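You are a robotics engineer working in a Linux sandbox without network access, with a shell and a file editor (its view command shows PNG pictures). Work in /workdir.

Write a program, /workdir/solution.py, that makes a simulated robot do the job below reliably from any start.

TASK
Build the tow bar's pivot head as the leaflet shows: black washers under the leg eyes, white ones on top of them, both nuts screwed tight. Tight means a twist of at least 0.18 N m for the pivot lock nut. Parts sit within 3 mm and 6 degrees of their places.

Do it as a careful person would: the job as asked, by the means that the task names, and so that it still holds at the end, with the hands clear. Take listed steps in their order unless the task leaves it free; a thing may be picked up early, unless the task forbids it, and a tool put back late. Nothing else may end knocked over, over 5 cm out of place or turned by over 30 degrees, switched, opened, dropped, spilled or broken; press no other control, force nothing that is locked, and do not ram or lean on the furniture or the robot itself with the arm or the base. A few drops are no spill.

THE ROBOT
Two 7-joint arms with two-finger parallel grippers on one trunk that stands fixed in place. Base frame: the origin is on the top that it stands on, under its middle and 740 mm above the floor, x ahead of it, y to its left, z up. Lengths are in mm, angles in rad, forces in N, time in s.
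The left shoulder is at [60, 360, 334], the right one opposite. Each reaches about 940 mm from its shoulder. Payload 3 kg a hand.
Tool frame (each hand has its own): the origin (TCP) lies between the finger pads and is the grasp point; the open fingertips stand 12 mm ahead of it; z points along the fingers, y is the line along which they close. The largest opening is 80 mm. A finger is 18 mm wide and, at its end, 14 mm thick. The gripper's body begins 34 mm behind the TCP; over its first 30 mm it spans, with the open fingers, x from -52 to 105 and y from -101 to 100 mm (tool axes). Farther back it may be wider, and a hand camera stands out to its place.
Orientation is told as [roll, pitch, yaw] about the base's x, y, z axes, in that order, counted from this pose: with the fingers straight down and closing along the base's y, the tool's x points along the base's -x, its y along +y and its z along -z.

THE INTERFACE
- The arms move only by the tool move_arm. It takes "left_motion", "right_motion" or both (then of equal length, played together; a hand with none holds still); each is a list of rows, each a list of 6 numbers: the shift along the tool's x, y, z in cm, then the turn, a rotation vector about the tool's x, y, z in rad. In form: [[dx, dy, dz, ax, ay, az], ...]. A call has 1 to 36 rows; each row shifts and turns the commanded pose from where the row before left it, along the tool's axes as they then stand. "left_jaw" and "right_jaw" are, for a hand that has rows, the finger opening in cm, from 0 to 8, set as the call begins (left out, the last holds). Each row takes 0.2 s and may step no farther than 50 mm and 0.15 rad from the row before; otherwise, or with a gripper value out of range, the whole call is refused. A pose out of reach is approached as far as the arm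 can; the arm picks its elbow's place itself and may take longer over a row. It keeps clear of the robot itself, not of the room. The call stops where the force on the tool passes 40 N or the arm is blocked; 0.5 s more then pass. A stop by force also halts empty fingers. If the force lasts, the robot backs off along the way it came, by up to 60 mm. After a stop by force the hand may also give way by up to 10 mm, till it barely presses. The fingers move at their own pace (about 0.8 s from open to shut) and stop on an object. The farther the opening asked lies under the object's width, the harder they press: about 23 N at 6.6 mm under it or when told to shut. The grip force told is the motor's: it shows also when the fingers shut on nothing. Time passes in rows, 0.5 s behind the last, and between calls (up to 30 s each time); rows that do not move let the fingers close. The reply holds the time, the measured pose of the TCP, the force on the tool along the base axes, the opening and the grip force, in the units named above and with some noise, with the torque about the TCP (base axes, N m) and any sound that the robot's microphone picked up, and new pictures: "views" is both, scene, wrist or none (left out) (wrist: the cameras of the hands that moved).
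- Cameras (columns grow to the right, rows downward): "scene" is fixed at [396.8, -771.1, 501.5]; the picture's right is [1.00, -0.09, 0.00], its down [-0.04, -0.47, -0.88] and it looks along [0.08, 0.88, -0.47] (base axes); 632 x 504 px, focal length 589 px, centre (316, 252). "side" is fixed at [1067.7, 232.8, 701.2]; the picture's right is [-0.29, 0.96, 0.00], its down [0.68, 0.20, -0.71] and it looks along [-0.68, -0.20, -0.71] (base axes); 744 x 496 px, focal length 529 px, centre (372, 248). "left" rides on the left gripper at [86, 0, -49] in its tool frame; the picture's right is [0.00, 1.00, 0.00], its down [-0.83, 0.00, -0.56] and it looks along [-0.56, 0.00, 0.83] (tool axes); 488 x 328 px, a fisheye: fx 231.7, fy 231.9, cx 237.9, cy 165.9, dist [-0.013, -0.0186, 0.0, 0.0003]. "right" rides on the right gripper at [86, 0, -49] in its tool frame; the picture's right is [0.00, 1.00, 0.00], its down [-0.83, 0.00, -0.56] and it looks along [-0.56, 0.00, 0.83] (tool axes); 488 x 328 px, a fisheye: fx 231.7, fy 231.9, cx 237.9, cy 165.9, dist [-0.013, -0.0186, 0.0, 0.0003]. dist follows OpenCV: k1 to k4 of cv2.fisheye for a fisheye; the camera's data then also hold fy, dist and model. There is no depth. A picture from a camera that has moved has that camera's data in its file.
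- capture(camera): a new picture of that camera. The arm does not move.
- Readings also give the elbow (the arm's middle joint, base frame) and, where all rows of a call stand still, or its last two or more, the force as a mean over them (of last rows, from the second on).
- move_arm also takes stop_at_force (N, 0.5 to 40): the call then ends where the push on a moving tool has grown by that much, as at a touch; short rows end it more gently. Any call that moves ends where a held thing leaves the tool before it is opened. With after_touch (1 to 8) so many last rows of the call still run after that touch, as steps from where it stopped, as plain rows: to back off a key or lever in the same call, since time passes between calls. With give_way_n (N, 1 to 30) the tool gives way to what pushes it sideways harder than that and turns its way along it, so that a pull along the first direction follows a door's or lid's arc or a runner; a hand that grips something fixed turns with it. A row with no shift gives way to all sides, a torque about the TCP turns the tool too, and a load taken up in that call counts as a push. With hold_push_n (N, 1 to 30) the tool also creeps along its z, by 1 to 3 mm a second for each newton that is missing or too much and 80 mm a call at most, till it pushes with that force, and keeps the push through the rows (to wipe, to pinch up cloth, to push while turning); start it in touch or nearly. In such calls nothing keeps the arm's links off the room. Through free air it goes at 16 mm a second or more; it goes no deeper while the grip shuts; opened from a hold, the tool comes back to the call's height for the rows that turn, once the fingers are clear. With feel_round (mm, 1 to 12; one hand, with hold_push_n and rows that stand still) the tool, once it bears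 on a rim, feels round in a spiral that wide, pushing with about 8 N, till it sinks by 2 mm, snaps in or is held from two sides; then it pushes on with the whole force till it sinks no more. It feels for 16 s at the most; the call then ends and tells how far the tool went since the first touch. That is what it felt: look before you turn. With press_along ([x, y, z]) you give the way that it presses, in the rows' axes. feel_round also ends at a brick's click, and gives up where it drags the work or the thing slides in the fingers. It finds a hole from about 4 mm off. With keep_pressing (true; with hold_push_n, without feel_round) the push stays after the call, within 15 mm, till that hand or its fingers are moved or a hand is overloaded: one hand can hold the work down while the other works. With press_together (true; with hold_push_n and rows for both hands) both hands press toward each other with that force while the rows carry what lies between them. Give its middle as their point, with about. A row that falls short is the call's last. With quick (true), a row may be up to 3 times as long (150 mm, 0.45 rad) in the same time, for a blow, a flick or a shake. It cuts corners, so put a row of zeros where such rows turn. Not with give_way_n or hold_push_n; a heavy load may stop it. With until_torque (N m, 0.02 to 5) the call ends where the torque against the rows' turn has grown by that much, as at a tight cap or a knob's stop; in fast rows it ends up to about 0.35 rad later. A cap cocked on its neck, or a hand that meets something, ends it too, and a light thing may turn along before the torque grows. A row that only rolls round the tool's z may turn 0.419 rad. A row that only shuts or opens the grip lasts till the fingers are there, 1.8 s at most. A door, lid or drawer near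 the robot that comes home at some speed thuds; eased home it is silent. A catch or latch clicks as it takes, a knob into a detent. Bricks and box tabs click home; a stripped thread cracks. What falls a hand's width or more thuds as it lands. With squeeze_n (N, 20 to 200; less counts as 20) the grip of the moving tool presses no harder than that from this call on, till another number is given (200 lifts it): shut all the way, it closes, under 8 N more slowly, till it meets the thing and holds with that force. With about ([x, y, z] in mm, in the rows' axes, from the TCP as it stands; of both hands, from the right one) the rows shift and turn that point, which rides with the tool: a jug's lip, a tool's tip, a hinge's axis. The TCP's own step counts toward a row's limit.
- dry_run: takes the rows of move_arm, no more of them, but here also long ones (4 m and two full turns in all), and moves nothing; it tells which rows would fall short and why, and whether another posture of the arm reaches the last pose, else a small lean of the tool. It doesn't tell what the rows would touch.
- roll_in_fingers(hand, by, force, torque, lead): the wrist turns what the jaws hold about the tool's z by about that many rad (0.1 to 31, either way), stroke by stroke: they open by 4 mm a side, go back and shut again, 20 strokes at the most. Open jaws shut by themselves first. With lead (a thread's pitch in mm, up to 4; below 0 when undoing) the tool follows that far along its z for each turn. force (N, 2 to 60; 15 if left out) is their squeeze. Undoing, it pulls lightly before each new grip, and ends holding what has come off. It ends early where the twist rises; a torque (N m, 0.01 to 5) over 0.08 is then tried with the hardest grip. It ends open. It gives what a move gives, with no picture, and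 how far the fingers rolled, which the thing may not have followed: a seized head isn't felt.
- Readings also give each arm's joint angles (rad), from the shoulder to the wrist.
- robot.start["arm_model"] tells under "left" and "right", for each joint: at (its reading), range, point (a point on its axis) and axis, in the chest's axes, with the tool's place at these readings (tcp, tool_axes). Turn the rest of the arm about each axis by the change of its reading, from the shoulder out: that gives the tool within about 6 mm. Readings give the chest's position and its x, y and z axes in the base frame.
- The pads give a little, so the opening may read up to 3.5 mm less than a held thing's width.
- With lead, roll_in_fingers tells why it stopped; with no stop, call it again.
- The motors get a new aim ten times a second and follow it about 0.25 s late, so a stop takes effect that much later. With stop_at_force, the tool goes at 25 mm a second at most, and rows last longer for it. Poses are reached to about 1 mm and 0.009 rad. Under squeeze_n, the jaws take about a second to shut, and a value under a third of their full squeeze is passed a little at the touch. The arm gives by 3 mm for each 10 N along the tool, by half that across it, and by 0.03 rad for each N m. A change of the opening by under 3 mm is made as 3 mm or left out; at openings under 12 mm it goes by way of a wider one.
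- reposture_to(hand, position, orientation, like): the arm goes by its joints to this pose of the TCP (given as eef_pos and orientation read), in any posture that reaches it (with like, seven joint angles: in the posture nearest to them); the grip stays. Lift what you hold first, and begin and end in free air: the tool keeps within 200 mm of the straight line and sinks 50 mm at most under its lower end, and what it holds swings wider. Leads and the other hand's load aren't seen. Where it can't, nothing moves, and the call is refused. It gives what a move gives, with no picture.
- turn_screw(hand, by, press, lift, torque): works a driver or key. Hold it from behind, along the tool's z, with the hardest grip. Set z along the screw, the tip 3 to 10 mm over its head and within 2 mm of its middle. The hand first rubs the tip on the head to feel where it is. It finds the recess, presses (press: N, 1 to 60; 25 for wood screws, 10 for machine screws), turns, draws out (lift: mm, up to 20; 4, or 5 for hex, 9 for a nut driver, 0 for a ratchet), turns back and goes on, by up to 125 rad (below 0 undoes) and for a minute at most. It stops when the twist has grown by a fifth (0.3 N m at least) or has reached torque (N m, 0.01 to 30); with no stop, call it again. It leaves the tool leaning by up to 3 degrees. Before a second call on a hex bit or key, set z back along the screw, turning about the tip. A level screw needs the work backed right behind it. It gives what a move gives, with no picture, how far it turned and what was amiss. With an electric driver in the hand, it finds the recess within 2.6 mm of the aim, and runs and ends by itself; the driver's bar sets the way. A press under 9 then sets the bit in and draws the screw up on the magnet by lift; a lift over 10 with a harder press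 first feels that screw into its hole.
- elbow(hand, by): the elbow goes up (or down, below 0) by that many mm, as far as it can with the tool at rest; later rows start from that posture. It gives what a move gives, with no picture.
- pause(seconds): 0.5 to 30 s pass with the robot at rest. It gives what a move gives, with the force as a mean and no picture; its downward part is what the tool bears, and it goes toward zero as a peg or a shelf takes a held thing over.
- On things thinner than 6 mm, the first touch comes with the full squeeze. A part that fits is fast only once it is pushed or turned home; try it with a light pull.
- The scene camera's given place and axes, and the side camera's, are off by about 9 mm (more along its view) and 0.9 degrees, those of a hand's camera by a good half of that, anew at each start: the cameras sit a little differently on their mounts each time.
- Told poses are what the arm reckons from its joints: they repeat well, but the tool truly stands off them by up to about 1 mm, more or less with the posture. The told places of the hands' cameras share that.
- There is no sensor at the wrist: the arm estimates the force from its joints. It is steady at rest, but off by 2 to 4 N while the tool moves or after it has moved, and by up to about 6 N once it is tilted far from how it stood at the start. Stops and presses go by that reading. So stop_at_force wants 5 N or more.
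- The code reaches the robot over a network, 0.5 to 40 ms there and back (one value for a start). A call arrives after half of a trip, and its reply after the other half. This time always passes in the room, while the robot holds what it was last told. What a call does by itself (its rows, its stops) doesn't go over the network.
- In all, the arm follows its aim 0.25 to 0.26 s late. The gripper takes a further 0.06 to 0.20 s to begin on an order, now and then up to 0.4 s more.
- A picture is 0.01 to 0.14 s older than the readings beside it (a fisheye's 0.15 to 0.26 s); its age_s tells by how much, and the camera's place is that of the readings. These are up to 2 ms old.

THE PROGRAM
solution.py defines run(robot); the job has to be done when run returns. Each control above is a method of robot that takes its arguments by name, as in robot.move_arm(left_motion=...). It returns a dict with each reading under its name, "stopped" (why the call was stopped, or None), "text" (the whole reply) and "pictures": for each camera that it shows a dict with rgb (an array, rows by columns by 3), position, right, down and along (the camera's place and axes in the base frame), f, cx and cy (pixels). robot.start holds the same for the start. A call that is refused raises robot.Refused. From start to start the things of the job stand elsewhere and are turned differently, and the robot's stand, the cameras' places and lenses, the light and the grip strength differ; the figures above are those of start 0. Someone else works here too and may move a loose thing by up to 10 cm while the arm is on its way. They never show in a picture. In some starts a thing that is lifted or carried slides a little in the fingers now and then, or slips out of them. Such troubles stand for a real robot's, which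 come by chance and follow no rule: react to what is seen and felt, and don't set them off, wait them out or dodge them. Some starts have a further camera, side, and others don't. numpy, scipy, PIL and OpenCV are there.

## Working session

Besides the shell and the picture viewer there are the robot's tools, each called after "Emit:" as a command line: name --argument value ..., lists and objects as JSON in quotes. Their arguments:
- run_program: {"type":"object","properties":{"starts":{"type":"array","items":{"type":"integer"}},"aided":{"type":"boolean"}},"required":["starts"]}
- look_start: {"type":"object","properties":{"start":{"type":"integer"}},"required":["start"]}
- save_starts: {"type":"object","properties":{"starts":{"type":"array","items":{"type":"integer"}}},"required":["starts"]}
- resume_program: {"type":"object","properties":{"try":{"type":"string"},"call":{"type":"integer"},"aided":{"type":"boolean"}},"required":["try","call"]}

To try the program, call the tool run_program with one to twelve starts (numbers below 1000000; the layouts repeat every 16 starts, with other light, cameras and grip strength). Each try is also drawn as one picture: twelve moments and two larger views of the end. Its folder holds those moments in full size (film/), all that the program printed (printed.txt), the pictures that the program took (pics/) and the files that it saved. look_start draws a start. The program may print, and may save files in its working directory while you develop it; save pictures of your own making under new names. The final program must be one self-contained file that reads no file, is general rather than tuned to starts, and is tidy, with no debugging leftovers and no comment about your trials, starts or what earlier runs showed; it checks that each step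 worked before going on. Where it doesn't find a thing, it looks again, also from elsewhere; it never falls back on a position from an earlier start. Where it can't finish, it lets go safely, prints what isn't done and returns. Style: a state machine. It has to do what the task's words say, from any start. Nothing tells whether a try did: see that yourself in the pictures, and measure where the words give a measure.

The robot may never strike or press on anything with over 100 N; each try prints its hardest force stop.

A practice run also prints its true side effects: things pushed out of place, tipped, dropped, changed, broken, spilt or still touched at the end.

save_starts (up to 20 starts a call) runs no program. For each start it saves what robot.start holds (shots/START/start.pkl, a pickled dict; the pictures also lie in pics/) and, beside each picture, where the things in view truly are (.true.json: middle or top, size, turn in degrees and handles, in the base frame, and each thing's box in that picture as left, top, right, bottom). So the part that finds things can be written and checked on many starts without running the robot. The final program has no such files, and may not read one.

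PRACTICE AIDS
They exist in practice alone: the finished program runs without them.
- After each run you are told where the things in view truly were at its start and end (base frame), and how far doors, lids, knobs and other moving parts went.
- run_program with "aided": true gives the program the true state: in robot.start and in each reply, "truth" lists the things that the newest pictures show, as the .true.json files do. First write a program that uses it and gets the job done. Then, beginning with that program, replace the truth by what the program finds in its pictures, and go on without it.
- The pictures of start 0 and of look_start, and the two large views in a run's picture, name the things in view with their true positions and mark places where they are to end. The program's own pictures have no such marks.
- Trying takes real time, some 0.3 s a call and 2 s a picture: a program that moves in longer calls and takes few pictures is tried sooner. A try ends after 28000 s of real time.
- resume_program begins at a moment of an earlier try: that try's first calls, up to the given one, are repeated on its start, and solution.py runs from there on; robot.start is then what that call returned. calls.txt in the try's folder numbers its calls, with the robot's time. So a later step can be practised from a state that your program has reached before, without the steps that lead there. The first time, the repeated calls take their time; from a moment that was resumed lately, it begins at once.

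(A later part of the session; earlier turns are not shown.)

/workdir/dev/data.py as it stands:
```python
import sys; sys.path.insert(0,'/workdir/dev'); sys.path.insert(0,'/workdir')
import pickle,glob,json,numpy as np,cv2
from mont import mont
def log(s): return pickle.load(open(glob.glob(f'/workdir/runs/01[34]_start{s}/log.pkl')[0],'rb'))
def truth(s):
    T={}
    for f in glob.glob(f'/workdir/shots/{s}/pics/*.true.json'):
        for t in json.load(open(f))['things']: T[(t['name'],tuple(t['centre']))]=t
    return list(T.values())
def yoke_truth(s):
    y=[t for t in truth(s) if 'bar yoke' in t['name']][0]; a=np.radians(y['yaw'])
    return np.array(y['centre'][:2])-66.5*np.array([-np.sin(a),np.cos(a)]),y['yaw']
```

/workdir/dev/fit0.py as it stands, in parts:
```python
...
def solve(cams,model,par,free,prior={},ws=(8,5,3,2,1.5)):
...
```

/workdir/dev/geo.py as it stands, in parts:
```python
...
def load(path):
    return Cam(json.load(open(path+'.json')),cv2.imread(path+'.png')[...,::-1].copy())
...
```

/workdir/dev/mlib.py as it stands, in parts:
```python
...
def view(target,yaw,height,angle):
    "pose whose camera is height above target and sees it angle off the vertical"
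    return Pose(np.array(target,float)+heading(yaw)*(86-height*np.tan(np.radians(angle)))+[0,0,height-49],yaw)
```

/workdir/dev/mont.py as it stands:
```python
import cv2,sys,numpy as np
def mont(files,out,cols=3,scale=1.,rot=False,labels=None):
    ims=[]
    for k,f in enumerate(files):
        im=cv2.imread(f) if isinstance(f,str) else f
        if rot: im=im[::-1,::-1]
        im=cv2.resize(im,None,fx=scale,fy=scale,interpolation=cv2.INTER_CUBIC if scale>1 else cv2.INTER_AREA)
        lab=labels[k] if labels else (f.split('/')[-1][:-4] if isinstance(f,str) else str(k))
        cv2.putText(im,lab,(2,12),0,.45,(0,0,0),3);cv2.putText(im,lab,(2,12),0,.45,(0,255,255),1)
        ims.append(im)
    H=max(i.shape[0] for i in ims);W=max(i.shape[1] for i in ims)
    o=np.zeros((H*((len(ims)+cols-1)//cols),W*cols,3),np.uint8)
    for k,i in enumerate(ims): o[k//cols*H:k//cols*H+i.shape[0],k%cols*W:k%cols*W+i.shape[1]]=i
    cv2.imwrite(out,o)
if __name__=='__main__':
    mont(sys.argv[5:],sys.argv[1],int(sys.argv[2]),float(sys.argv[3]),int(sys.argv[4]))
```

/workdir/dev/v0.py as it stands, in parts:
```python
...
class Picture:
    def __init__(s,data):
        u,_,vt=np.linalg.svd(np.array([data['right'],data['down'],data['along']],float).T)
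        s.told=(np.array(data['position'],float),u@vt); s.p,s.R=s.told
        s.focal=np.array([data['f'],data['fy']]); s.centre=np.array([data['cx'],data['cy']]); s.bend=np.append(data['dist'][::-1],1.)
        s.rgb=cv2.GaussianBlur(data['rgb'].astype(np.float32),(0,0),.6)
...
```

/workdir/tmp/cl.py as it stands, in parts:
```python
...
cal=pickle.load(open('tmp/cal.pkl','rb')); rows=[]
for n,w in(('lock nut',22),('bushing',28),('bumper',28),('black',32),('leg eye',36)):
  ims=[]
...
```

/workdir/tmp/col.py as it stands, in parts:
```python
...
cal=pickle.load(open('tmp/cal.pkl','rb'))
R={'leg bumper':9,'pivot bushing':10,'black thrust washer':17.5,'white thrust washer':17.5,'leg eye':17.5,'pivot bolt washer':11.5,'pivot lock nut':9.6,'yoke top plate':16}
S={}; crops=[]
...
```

View /workdir/tmp/a.png

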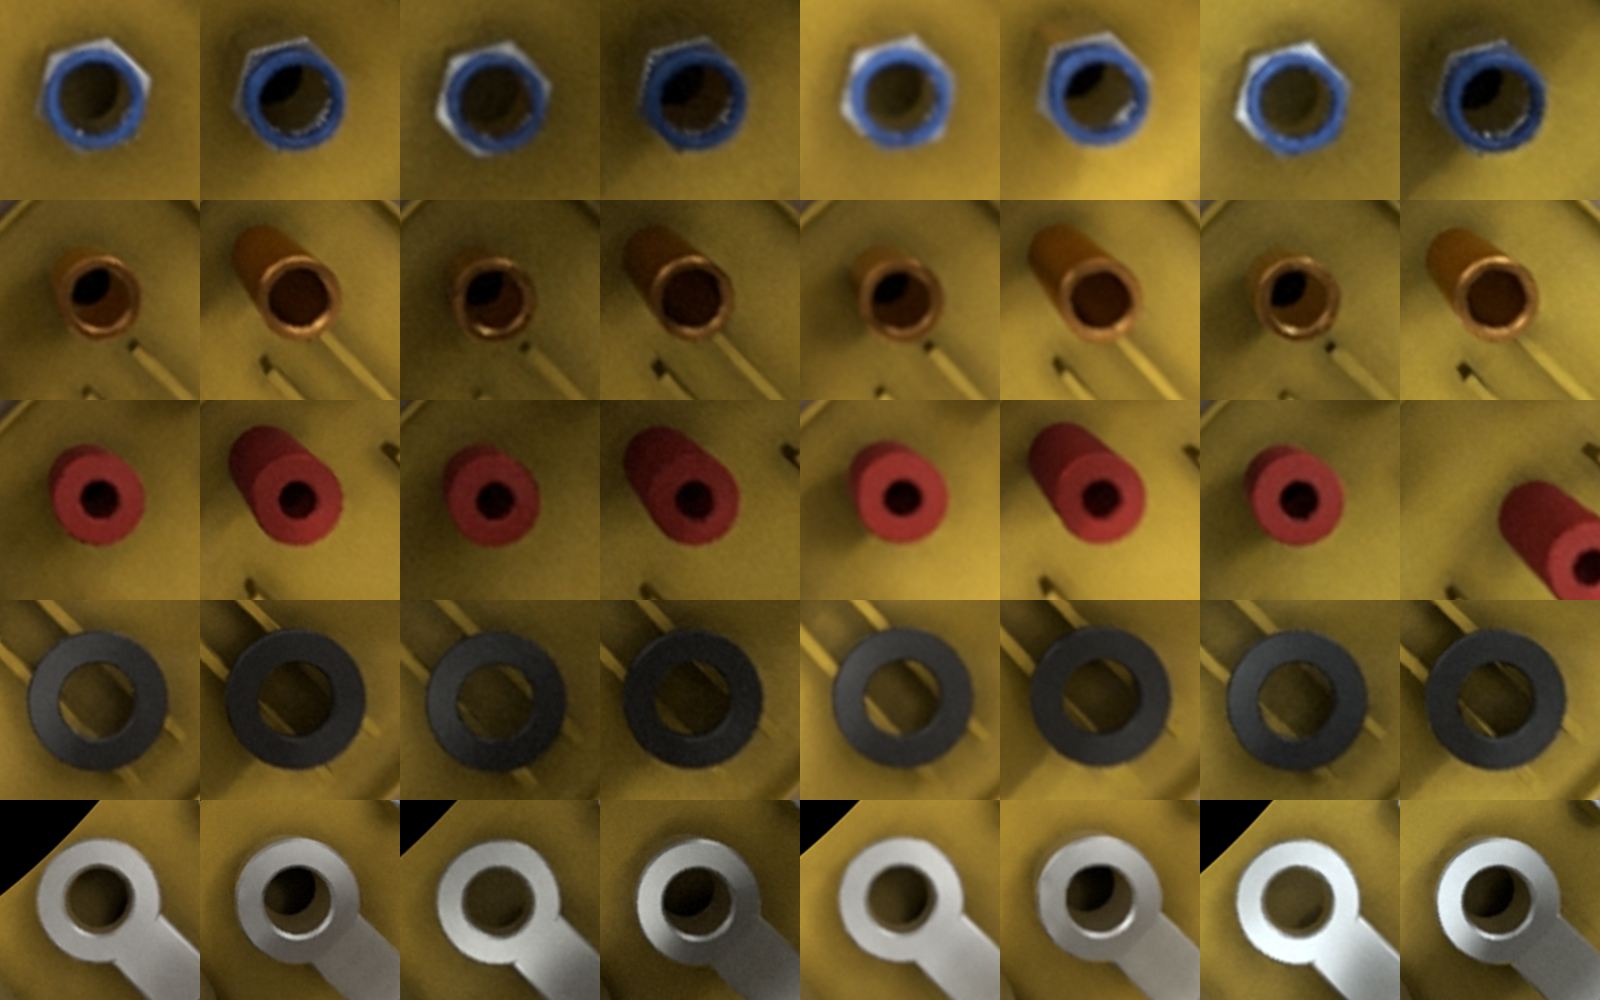

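```bash
cd /workdir; cat > src/a_vision.py <<'E'
import copy
from dataclasses import dataclass, field, replace
from functools import cached_property
from itertools import product

import cv2
import numpy as np
from scipy.spatial.transform import Rotation

# ---------------------------------------------------------------------------------------------
# Geometry
# ---------------------------------------------------------------------------------------------

UP = np.array([0.0, 0.0, 1.0])


def unit(v):
    return v / (np.linalg.norm(v, axis=-1, keepdims=True) + 1e-12)


def heading(angle):
    return np.array([np.cos(np.radians(angle)), np.sin(np.radians(angle)), 0.0])


def bearing(v):
    return float(np.degrees(np.arctan2(v[1], v[0])))


def wrap(angle, period=360.0):
    return (angle + period / 2) % period - period / 2


def apart(a, b):
    """Distance in the ground plan."""
    return float(np.hypot(a[0] - b[0], a[1] - b[1]))


def ramp(value, low, high):
    return np.clip((value - low) / (high - low), 0.0, 1.0)


def grid(*axes):
    return np.array(list(product(*axes)), float)


def axes_of(place):
    """Axes of a place [x, y, z, yaw, tilt about x, tilt about y], or of several."""
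    place = np.asarray(place)
    tilt = Rotation.from_rotvec(place[..., [4, 5, 5]] * (1, 1, 0), degrees=True)
    return (tilt * Rotation.from_rotvec(place[..., 3:4] * UP, degrees=True)).as_matrix()


def point_of(place, local):
    return place[:3] + np.asarray(local, float) @ axes_of(place).T


def tilt_of(place):
    return float(np.hypot(place[4], place[5]))


# ---------------------------------------------------------------------------------------------
# The things of the job
# ---------------------------------------------------------------------------------------------

ALWAYS, FAR, NEAR = 0, 1, -1  # on which side of a thing, seen from the camera, an edge shows


def circle(radius, z, shows=ALWAYS, x=0.0, y=0.0, count=32):
    """Edge points as rows of point, tangent and side. A negative radius makes a hole."""
    angle = 2 * np.pi * (np.arange(count) + 0.5) / count
    return np.array([[x + abs(radius) * c, y + abs(radius) * s, z,
                      -s * np.sign(radius), c * np.sign(radius), 0, shows]
                     for c, s in zip(np.cos(angle), np.sin(angle))])


def lines(corners, z, shows=ALWAYS, count=12):
    """Edge points along corners that are listed with the material on their left."""
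    corners = np.array([[x, y, z] for x, y in corners], float)
    return np.array([[*(a + t * (b - a)), *unit(b - a), shows]
                     for a, b in zip(corners, corners[1:])
                     for t in np.linspace(0.08, 0.92, count)])


def rectangle(half, front, back):
    return [(-half, front), (half, front), (half, back), (-half, back), (-half, front)]


def thrust_washer_edges():
    return [circle(22.9, 3.7, FAR), circle(22.9, 0.3, NEAR),
            circle(-12.5, 3.7, FAR), circle(-12.5, 0.3, NEAR)]


@dataclass(eq=False)
class Kind:
    """A kind of thing. Its origin lies on its underside, on the axis of its hole."""
    name: str
    colour: str
    height: float
    outline: list
    radius: float            # of the blob that it makes in a picture
    middle: float = 0.0      # y of that blob
    period: float = 0.0      # turn after which it looks the same; 0 if round

    @cached_property
    def edges(self):
        return np.vstack(self.outline)


BOLT_X, BOLT_TOP = 46.0, 73.0
YOKE_PLATE = [(-32, 68), (-78.1, 22), (-78.1, -32.2), (78.1, -32.2), (78.1, 22), (32, 68)]

YOKE = Kind("yoke", "dark", 30, [
    lines(YOKE_PLATE, 10.7, FAR), lines(YOKE_PLATE, 0.0, NEAR),
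    lines(rectangle(25.05, 48.6, 164.9), 47.8, FAR),
    lines(rectangle(20.15, 92.85, 107.15)[::-1], 51.0, count=8),
    circle(-6.4, BOLT_TOP, x=-BOLT_X, count=24), circle(-6.4, BOLT_TOP, x=BOLT_X, count=24)],
    radius=90, middle=45, period=360)
BUMPER = Kind("red bumper", "red", 28, [
    circle(12.9, 27.7, FAR), circle(12.9, 0.3, NEAR), circle(-5.5, 28, count=20)], radius=15)
BUSHING = Kind("bushing", "orange", 31, [
    circle(11.6, 30.7, FAR), circle(12.0, 0.3, NEAR), circle(-8.7, 31)], radius=14)
BLACK = Kind("black thrust washer", "dark", 4, thrust_washer_edges(), radius=23)
WHITE = Kind("white thrust washer", "white", 4, thrust_washer_edges(), radius=23)
LEG = Kind("leg eye", "grey", 23, [
    circle(22.6, 23, count=40)[np.r_[0:25, 35:40]], circle(-12.8, 23),
    lines([(-12.3, -22), (-12.3, -91.8), (12.3, -91.8), (12.3, -22)], 23)],
    radius=23, period=360)
PLATE = Kind("top plate", "green", 8, [
    lines(rectangle(72, -25, 25), 7.7, FAR), lines(rectangle(72, -25, 25), 0.3, NEAR),
    circle(-8.6, 8, FAR, x=-BOLT_X), circle(-8.6, 8, FAR, x=BOLT_X)], radius=65, period=180)
WASHER = Kind("bolt washer", "grey", 3, [circle(14.4, 3), circle(-8.8, 3)], radius=15)
NUT = Kind("lock nut", "blue", 16, [circle(10.8, 16), circle(-8.4, 16)], radius=11)


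# ---------------------------------------------------------------------------------------------
# Seeing
# ---------------------------------------------------------------------------------------------

BENCH_TINT = np.array([1.21, 1.0, 0.77])  # the bench top's colour under white light


def sample(image, pixels, method=cv2.INTER_LINEAR):
    pixels = np.asarray(pixels, np.float32)
    return cv2.remap(image, pixels[..., 0], pixels[..., 1], method)


class Picture:
    """A picture of a hand camera, with the camera's mount error taken out of its place."""

    def __init__(self, data, mount, bench):
        u, _, vt = np.linalg.svd(np.array([data["right"], data["down"], data["along"]]).T)
        self.told = np.array(data["position"], float), u @ vt
        self.focal = np.array([data["f"], data["fy"]])
        self.centre = np.array([data["cx"], data["cy"]])
        self.bend = np.append(data["dist"][::-1], 1.0)
        self.rgb = cv2.GaussianBlur(data["rgb"].astype(np.float32), (0, 0), 0.6)
        self.bench = bench
        self.set_mount(mount)

    def set_mount(self, mount):
        position, axes = self.told
        self.p = position + axes @ mount[:3]
        self.R = axes @ Rotation.from_rotvec(mount[3:], degrees=True).as_matrix()

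    def with_mount(self, mount):
        other = copy.copy(self)
        other.set_mount(mount)
        return other

    @cached_property
    def colours(self):
        """For each colour name, how well each pixel fits it, from 0 to 1."""
        red, green, blue = np.moveaxis(np.log((self.rgb + 3) / (self.bench + 3) * BENCH_TINT), 2, 0)
        r, b = red - green, blue - green
        cool = ramp(b - r, -0.38, -0.18)
        maps = {"red": ramp(r, 0.6, 0.9) * ramp(red, -0.9, -0.5),
                "orange": ramp(r, 0.26, 0.38) * ramp(r, 0.95, 0.75) * ramp(b, -0.35, -0.55),
                "green": ramp(-r, 0.06, 0.18) * ramp(-b, 0.0, 0.1),
                "blue": ramp(b - r, 0.1, 0.35)}
        maps["grey"] = cool * (1 - maps["green"]) * (1 - maps["blue"])
        maps["dark"] = cool * (1 - maps["green"]) * ramp(green, 0.45, 0.1)
        maps["white"] = maps["grey"] * ramp(green, 0.0, 0.3)
        maps["ground"] = (1 - cool) * ramp(r, 0.38, 0.28)
        return {name: image.astype(np.float32) for name, image in maps.items()}

    def project(self, points):
        q = (points - self.p) @ self.R
        off = np.hypot(q[..., 0], q[..., 1]) + 1e-9
        angle = np.arctan2(off, q[..., 2])
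        scale = angle * np.polyval(self.bend, angle ** 2) / off
        return q[..., :2] * scale[..., None] * self.focal + self.centre

    def shows(self, pixels):
        """Whether pixels lie inside the lens's circle and clear of the fingers."""
        inside = np.linalg.norm(pixels - self.centre, axis=-1) < 228
        return inside & (pixels[..., 1] > 3) & (pixels[..., 1] < 235)

    def plan(self, colour, z, step):
        """A colour as it would lie on the level z: the points, the colour and what is in view."""
        span = np.arange(-1.2, 1.2, step / (self.p[2] - z)) * (self.p[2] - z)
        x, y = np.meshgrid(self.p[0] + span, self.p[1] + span)
        points = np.stack([x, y, np.full_like(x, z)], axis=-1)
        pixels = self.project(points)
        return points, sample(self.colours[colour], pixels), self.shows(pixels)

    def edges_near(self, points, tangents, reach):
        """The strongest edge within reach pixels across each point: pixels, normals, found."""
        pixels = self.project(points)
        along = unit(self.project(points + 0.05 * tangents) - pixels)
        normal = along[:, ::-1] * (1, -1)
        offsets = np.arange(-reach - 1, reach + 1.01, 0.25)
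        line = pixels[:, None] + offsets[:, None] * normal[:, None]
        profile = sum(sample(self.rgb, line + k * along[:, None], cv2.INTER_CUBIC)
                      for k in (-1, 0, 1)) / 3
        slope = np.linalg.norm(profile[:, 4:] - profile[:, :-4], axis=2)
        before, here, after, offsets = slope[:, :-2], slope[:, 1:-1], slope[:, 2:], offsets[3:-3]
        strength = here * ((here > before) & (here >= after)) * np.exp(-(offsets / reach) ** 2 / 2)
        best = np.arange(len(points)), strength.argmax(axis=1)
        curve = np.minimum(before[best] - 2 * here[best] + after[best], -1e-6)
        offset = offsets[best[1]] + 0.125 * (before[best] - after[best]) / curve
        return pixels + offset[:, None] * normal, normal, strength[best] > 0.045 * self.bench[1]


def set_out(edges, place, picture):
    """Edges of a thing at one place or at several: points, tangents, outward normals, shown."""
    axes = np.swapaxes(axes_of(place), -1, -2)
    points = edges[:, :3] @ axes + place[..., None, :3]
    outward = np.cross(edges[:, 3:6], UP) @ axes
    shown = ((picture.p - points) * outward).sum(axis=-1) * edges[:, 6] <= 0
    return points, edges[:, 3:6] @ axes, outward, shown


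def contrast(picture, kind, places, margin=1.5):
    """For each place, how much more of the kind's colour lies inside its outline than outside."""
    points, _, outward, shown = set_out(kind.edges, np.atleast_2d(places), picture)
    inside, outside = (picture.project(points + k * margin * outward) for k in (-1, 1))
    colour = picture.colours[kind.colour]
    gain = (sample(colour, inside) - sample(colour, outside)) * picture.shows(outside)
    return (gain * shown).sum(axis=1) / shown.sum(axis=1)


def adjust(scene, guess, spread, reaches, start=None):
    """Fits values so that the edges of scene(values) fall on those in the pictures.

    scene gives (picture, edges, place) triples; spread is each value's leeway about guess, 0 to
    hold it. Returns the values and the share of the edge points that fit.
    """
    guess, spread = np.array(guess, float), np.array(spread, float)
    values = np.array(guess if start is None else start, float)
    free = np.flatnonzero(spread)
    stiffness = spread[free] ** -2
    for reach in reaches:
        matches, total = [], 0
        for picture, edges, place in scene(values):
            points, tangents, _, shown = set_out(edges, place, picture)
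            pixels, normals, found = picture.edges_near(points, tangents, reach)
            shown &= picture.shows(pixels)
            total += shown.sum()
            matches.append([a[shown & found] for a in (edges[:, :3], pixels, normals)])

        def misses(trial):
            return np.concatenate([
                ((picture.project(point_of(place, local)) - pixels) * normals).sum(axis=1)
                for (picture, _, place), (local, pixels, normals) in zip(scene(trial), matches)])

        miss = misses(values)
        slopes = np.stack([(misses(values + 1e-3 * e) - miss) / 1e-3
                           for e in np.eye(len(values))[free]], axis=1)
        step = np.zeros(len(free))
        for _ in range(6):
            weighted = slopes.T / (1 + ((miss + slopes @ step) / (reach / 4)) ** 2)
            step = -np.linalg.solve(weighted @ slopes + np.diag(stiffness),
                                    weighted @ miss + stiffness * (values - guess)[free])
        values[free] += step
    return values, float((np.abs(miss + slopes @ step) < 0.6).sum() / max(total, 20))


def fit(pictures, kind, place, spread, reaches=(4, 3, 2, 1.5)):
    return adjust(lambda at: [(p, kind.edges, at) for p in pictures], place, spread, reaches)


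def blobs(picture, kind, level, count):
    """Middles of the patches that have about the kind's colour and size and lie on the ground."""
    step = max(1.25, kind.radius / 15)
    points, colour, shown = picture.plan(kind.colour, level + kind.height, step)
    ground = picture.plan("ground", level + kind.height, step)[1]
    span = np.arange(-round(1.5 * kind.radius / step), round(1.5 * kind.radius / step) + 1) * step
    off = np.hypot(*np.meshgrid(span, span)) / kind.radius
    disc, band = (off < 1).astype(np.float32), ((off > 1.15) & (off < 1.5)).astype(np.float32)
    score = (cv2.filter2D(colour * shown, -1, disc / disc.sum())
             * cv2.filter2D(ground * shown, -1, band / band.sum()) ** 2)
    peaks = (score >= cv2.dilate(score, np.ones(disc.shape, np.uint8)[::2, ::2])) & (score > 0.04)
    return points[peaks][np.argsort(-score[peaks])[:count]] - kind.height * UP


def best_of(picture, kind, places, margin):
    return places[contrast(picture, kind, places, margin).argmax()]


def settle(picture, kind, middle):
    """The place of a thing that lies flat about a blob's middle, and how well it matches."""
    span = np.linspace(-1, 1, 9) * min(0.8 * kind.radius, 28)
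    yaws = np.arange(0, kind.period, 7.5) if kind.period else [0]
    places = grid(middle[0] + span, middle[1] + span, [middle[2]], yaws, [0], [0])
    places[:, :3] -= kind.middle * axes_of(places)[:, :, 1]
    step = span[1] - span[0]
    place = best_of(picture, kind, places, max(1.5, 0.8 * step))
    for scale in (0.5, 0.25):
        span = np.arange(-2, 3) * scale
        moves = grid(span * step, span * step, [0], span * 6 if kind.period else [0], [0], [0])
        place = best_of(picture, kind, place + moves, max(1.2, scale * step))
    place, share = fit([picture], kind, place, [3, 3, 6, 3 if kind.period else 0, 0, 0])
    return place, share, float(contrast(picture, kind, place)[0])
E
cat > tmp/det.py <<'E'
import sys,time; sys.path.insert(0,'dev'); sys.path.insert(0,'src')
from data import *; from a_vision import *
cal=pickle.load(open('tmp/cal.pkl','rb'))
KS={'tow bar yoke':(YOKE,0),'leg bumper':(BUMPER,4),'pivot bushing':(BUSHING,4),'black thrust washer':(BLACK,13),'white thrust washer':(WHITE,13),'leg eye':(LEG,4),'pivot bolt washer':(WASHER,0),'pivot lock nut':(NUT,4),'yoke top plate':(PLATE,13)}
def bench_of(L):
    px=np.concatenate([l['pic']['rgb'][10:150:4,100:380:4].reshape(-1,3) for l in L if l['tag']=='survey']).astype(float)+1
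    r=np.log(px[:,0]/px[:,1]); b=np.log(px[:,2]/px[:,1]); return np.median(px[(r>.08)&(r<.4)&(b<-.15)&(b>-.6)],0)
def places(s,n):
    o=[]
    for t in truth(s):
        if t['name']==n:
            c=np.array(t['centre'],float); c[2]=t['foot_top_z'][0]
            c+=heading(t['yaw']+90)*{'leg eye':34.3,'tow bar yoke':-66.5}.get(n,0); o.append(np.r_[c,t['yaw'],t['tilt'],0])
    return o
if __name__=='__main__':
  for n,(K,lev) in KS.items():
    if len(sys.argv)>1 and not any(a in n for a in sys.argv[1:]): continue
    good=[];bad=[];t0=time.time()
    for s in range(16):
        L=log(s); be=bench_of(L); C=[]
        for l in L:
            if l['tag']!='survey': continue
            pic=Picture(l['pic'],cal[s][6:]*(K is not YOKE),be)
            for m in blobs(pic,K,lev,1 if K is YOKE else 5): C.append(settle(pic,K,m))
        P=places(s,n); tol=25 if K is YOKE else 12
        for p in P:
            c=[c for c in C if apart(c[0],p)<tol and (not K.period or abs(wrap(c[0][3]-p[3],K.period))<5)]
            b=max(c,key=lambda c:c[1]*c[2]) if c else (p*0,0,0); good.append((round(b[1]*b[2],2),round(b[1],2),round(b[2],2),s,len(c)))
        bad+=[(round(c[1]*c[2],2),round(c[1],2),round(c[2],2),s,np.round(c[0][:4]).astype(int).tolist()) for c in C if all(apart(c[0],p)>tol+10 or (K.period and abs(wrap(c[0][3]-p[3],K.period))>5) for p in P)]
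    print(n,round((time.time()-t0)/16,2),'median',np.median([g[0] for g in good]),'\n  worst true',sorted(good)[:5],'\n  best false',len(bad),sorted(bad)[::-1][:4])
E
python3 tmp/det.py
```

```text
tow bar yoke 2.17 median 0.56 
  worst true [(0.23, 0.77, 0.29, 8, 3), (0.24, 0.8, 0.29, 12, 3), (0.24, 0.83, 0.29, 1, 3), (0.31, 0.86, 0.36, 6, 3), (0.47, 0.86, 0.55, 14, 5)] 
  best false 40 [(0.11, 0.38, 0.3, 12, [444, -32, 9, 241]), (0.11, 0.35, 0.31, 8, [435, -35, -6, 227]), (0.09, 0.44, 0.21, 9, [381, -74, -4, 224]), (0.07, 0.39, 0.17, 5, [383, -73, 0, 37])]
leg bumper 0.65 median 0.57 
  worst true [(0.39, 0.9, 0.43, 10, 6), (0.5, 0.96, 0.52, 14, 5), (0.51, 0.96, 0.53, 9, 5), (0.51, 0.98, 0.52, 8, 3), (0.53, 0.88, 0.6, 7, 6)] 
  best false 6 [(0.05, 0.49, 0.1, 3, [131, -145, 3, 0]), (0.04, 0.37, 0.1, 3, [132, -146, 4, 0]), (0.03, 0.35, 0.08, 11, [176, -93, 7, 0]), (0.02, 0.33, 0.05, 15, [241, -68, 6, 0])]
pivot bushing 0.75 median 0.11499999999999999 
  worst true [(-0.02, 0.89, -0.02, 9, 1), (0.02, 0.56, 0.03, 6, 2), (0.02, 0.73, 0.02, 11, 3), (0.05, 0.59, 0.09, 12, 2), (0.05, 0.67, 0.08, 3, 2)] 
  best false 177 [(0.22, 0.7, 0.31, 10, [163, -155, 5, 0]), (0.21, 0.62, 0.34, 7, [163, -76, 4, 0]), (0.21, 0.61, 0.34, 14, [178, -104, 4, 0]), (0.2, 0.7, 0.28, 5, [146, -152, 6, 0])]
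black thrust washer 0.72 median 0.375 
  worst true [(0.18, 0.69, 0.26, 10, 3), (0.24, 0.86, 0.28, 9, 3), (0.28, 0.8, 0.35, 5, 3), (0.3, 0.84, 0.36, 10, 3), (0.31, 0.89, 0.35, 2, 3)] 
  best false 415 [(0.24, 0.78, 0.3, 8, [602, 134, 14, 0]), (0.07, 0.31, 0.23, 12, [436, -91, 14, 0]), (0.05, 0.39, 0.13, 11, [7, -137, 15, 0]), (0.05, 0.39, 0.13, 2, [7, -135, 14, 0])]
white thrust washer 0.8 median 0.975 
  worst true [(0.87, 0.94, 0.92, 12, 4), (0.88, 0.92, 0.95, 5, 4), (0.88, 0.92, 0.96, 6, 4), (0.93, 0.95, 0.97, 9, 5), (0.93, 0.97, 0.96, 2, 6)] 
  best false 373 [(0.61, 0.95, 0.64, 10, [564, 98, 14, 0]), (0.61, 0.95, 0.64, 10, [564, 98, 14, 0]), (0.59, 0.84, 0.7, 10, [610, 148, 15, 0]), (0.58, 0.89, 0.65, 10, [620, 154, 14, 0])]
leg eye 4.67 median 0.8049999999999999 
  worst true [(0.54, 0.89, 0.61, 7, 2), (0.55, 0.91, 0.6, 14, 2), (0.6, 1.0, 0.6, 13, 2), (0.64, 1.0, 0.64, 4, 3), (0.65, 0.99, 0.66, 10, 3)] 
  best false 435 [(0.43, 0.66, 0.66, 12, [298, -166, -3, 40]), (0.43, 0.65, 0.66, 12, [236, -229, -4, 41]), (0.4, 0.74, 0.54, 2, [316, -181, -3, 47]), (0.38, 0.59, 0.65, 6, [237, -230, -3, 50])]
pivot bolt washer 1.03 median 0.41 
  worst true [(0, 0, 0, 2, 0), (0.12, 0.48, 0.24, 1, 1), (0.21, 0.53, 0.39, 3, 6), (0.3, 0.84, 0.36, 4, 2), (0.31, 0.94, 0.34, 7, 1)] 
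  best false 438 [(0.42, 0.75, 0.56, 10, [721, 148, -1, 0]), (0.38, 0.79, 0.48, 12, [761, 169, -1, 0]), (0.38, 0.69, 0.56, 0, [759, 168, 0, 0]), (0.37, 0.83, 0.44, 8, [709, 241, -1, 0])]
pivot lock nut 0.74 median 0.09 
  worst true [(0.0, 0.56, 0.01, 2, 2), (0.04, 0.52, 0.07, 13, 2), (0.05, 0.61, 0.08, 6, 3), (0.06, 0.44, 0.14, 7, 1), (0.06, 0.45, 0.14, 11, 2)] 
  best false 37 [(0.06, 0.5, 0.12, 9, [-32, -141, 5, 0]), (0.04, 0.4, 0.09, 8, [-26, -134, 5, 0]), (0.03, 0.42, 0.06, 1, [-2, -113, 3, 0]), (0.03, 0.39, 0.09, 6, [0, -109, 5, 0])]
yoke top plate 0.52 median 0.43 
  worst true [(0.32, 0.72, 0.45, 7, 1), (0.32, 0.89, 0.36, 5, 3), (0.35, 0.75, 0.47, 14, 2), (0.36, 0.81, 0.45, 15, 1), (0.38, 0.73, 0.53, 11, 1)] 
  best false 29 [(0.06, 0.36, 0.16, 0, [580, 237, 13, 24]), (0.05, 0.4, 0.12, 15, [580, 238, 12, 24]), (0.04, 0.35, 0.13, 0, [587, 275, 13, 45]), (0.04, 0.31, 0.12, 5, [463, 209, 14, 146])]
```

```bash
cd /workdir; cat > tmp/maps.py <<'E'
import sys; sys.path.insert(0,'tmp'); sys.argv=['x']
from det import *
ims=[]
for s,i in ((2,3),(2,4),(9,2),(13,0)):
    L=log(s); pic=Picture(L[i]['pic'],cal[s][6:],bench_of(L)); C=pic.colours
    ims.append(np.clip(pic.rgb/pic.bench*BENCH_TINT*100,0,255).astype(np.uint8)[:235,40:440,::-1].copy())
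    ims.append((np.dstack([C['blue'],C['orange'],C['red']])*255).astype(np.uint8)[:235,40:440].copy())
    ims.append((np.dstack([C['grey'],C['white'],C['ground']*.5])*255).astype(np.uint8)[:235,40:440].copy())
mont(ims,'tmp/a.png',3,1.3,True)
E
python3 tmp/maps.py
```

```text
(no output)
```

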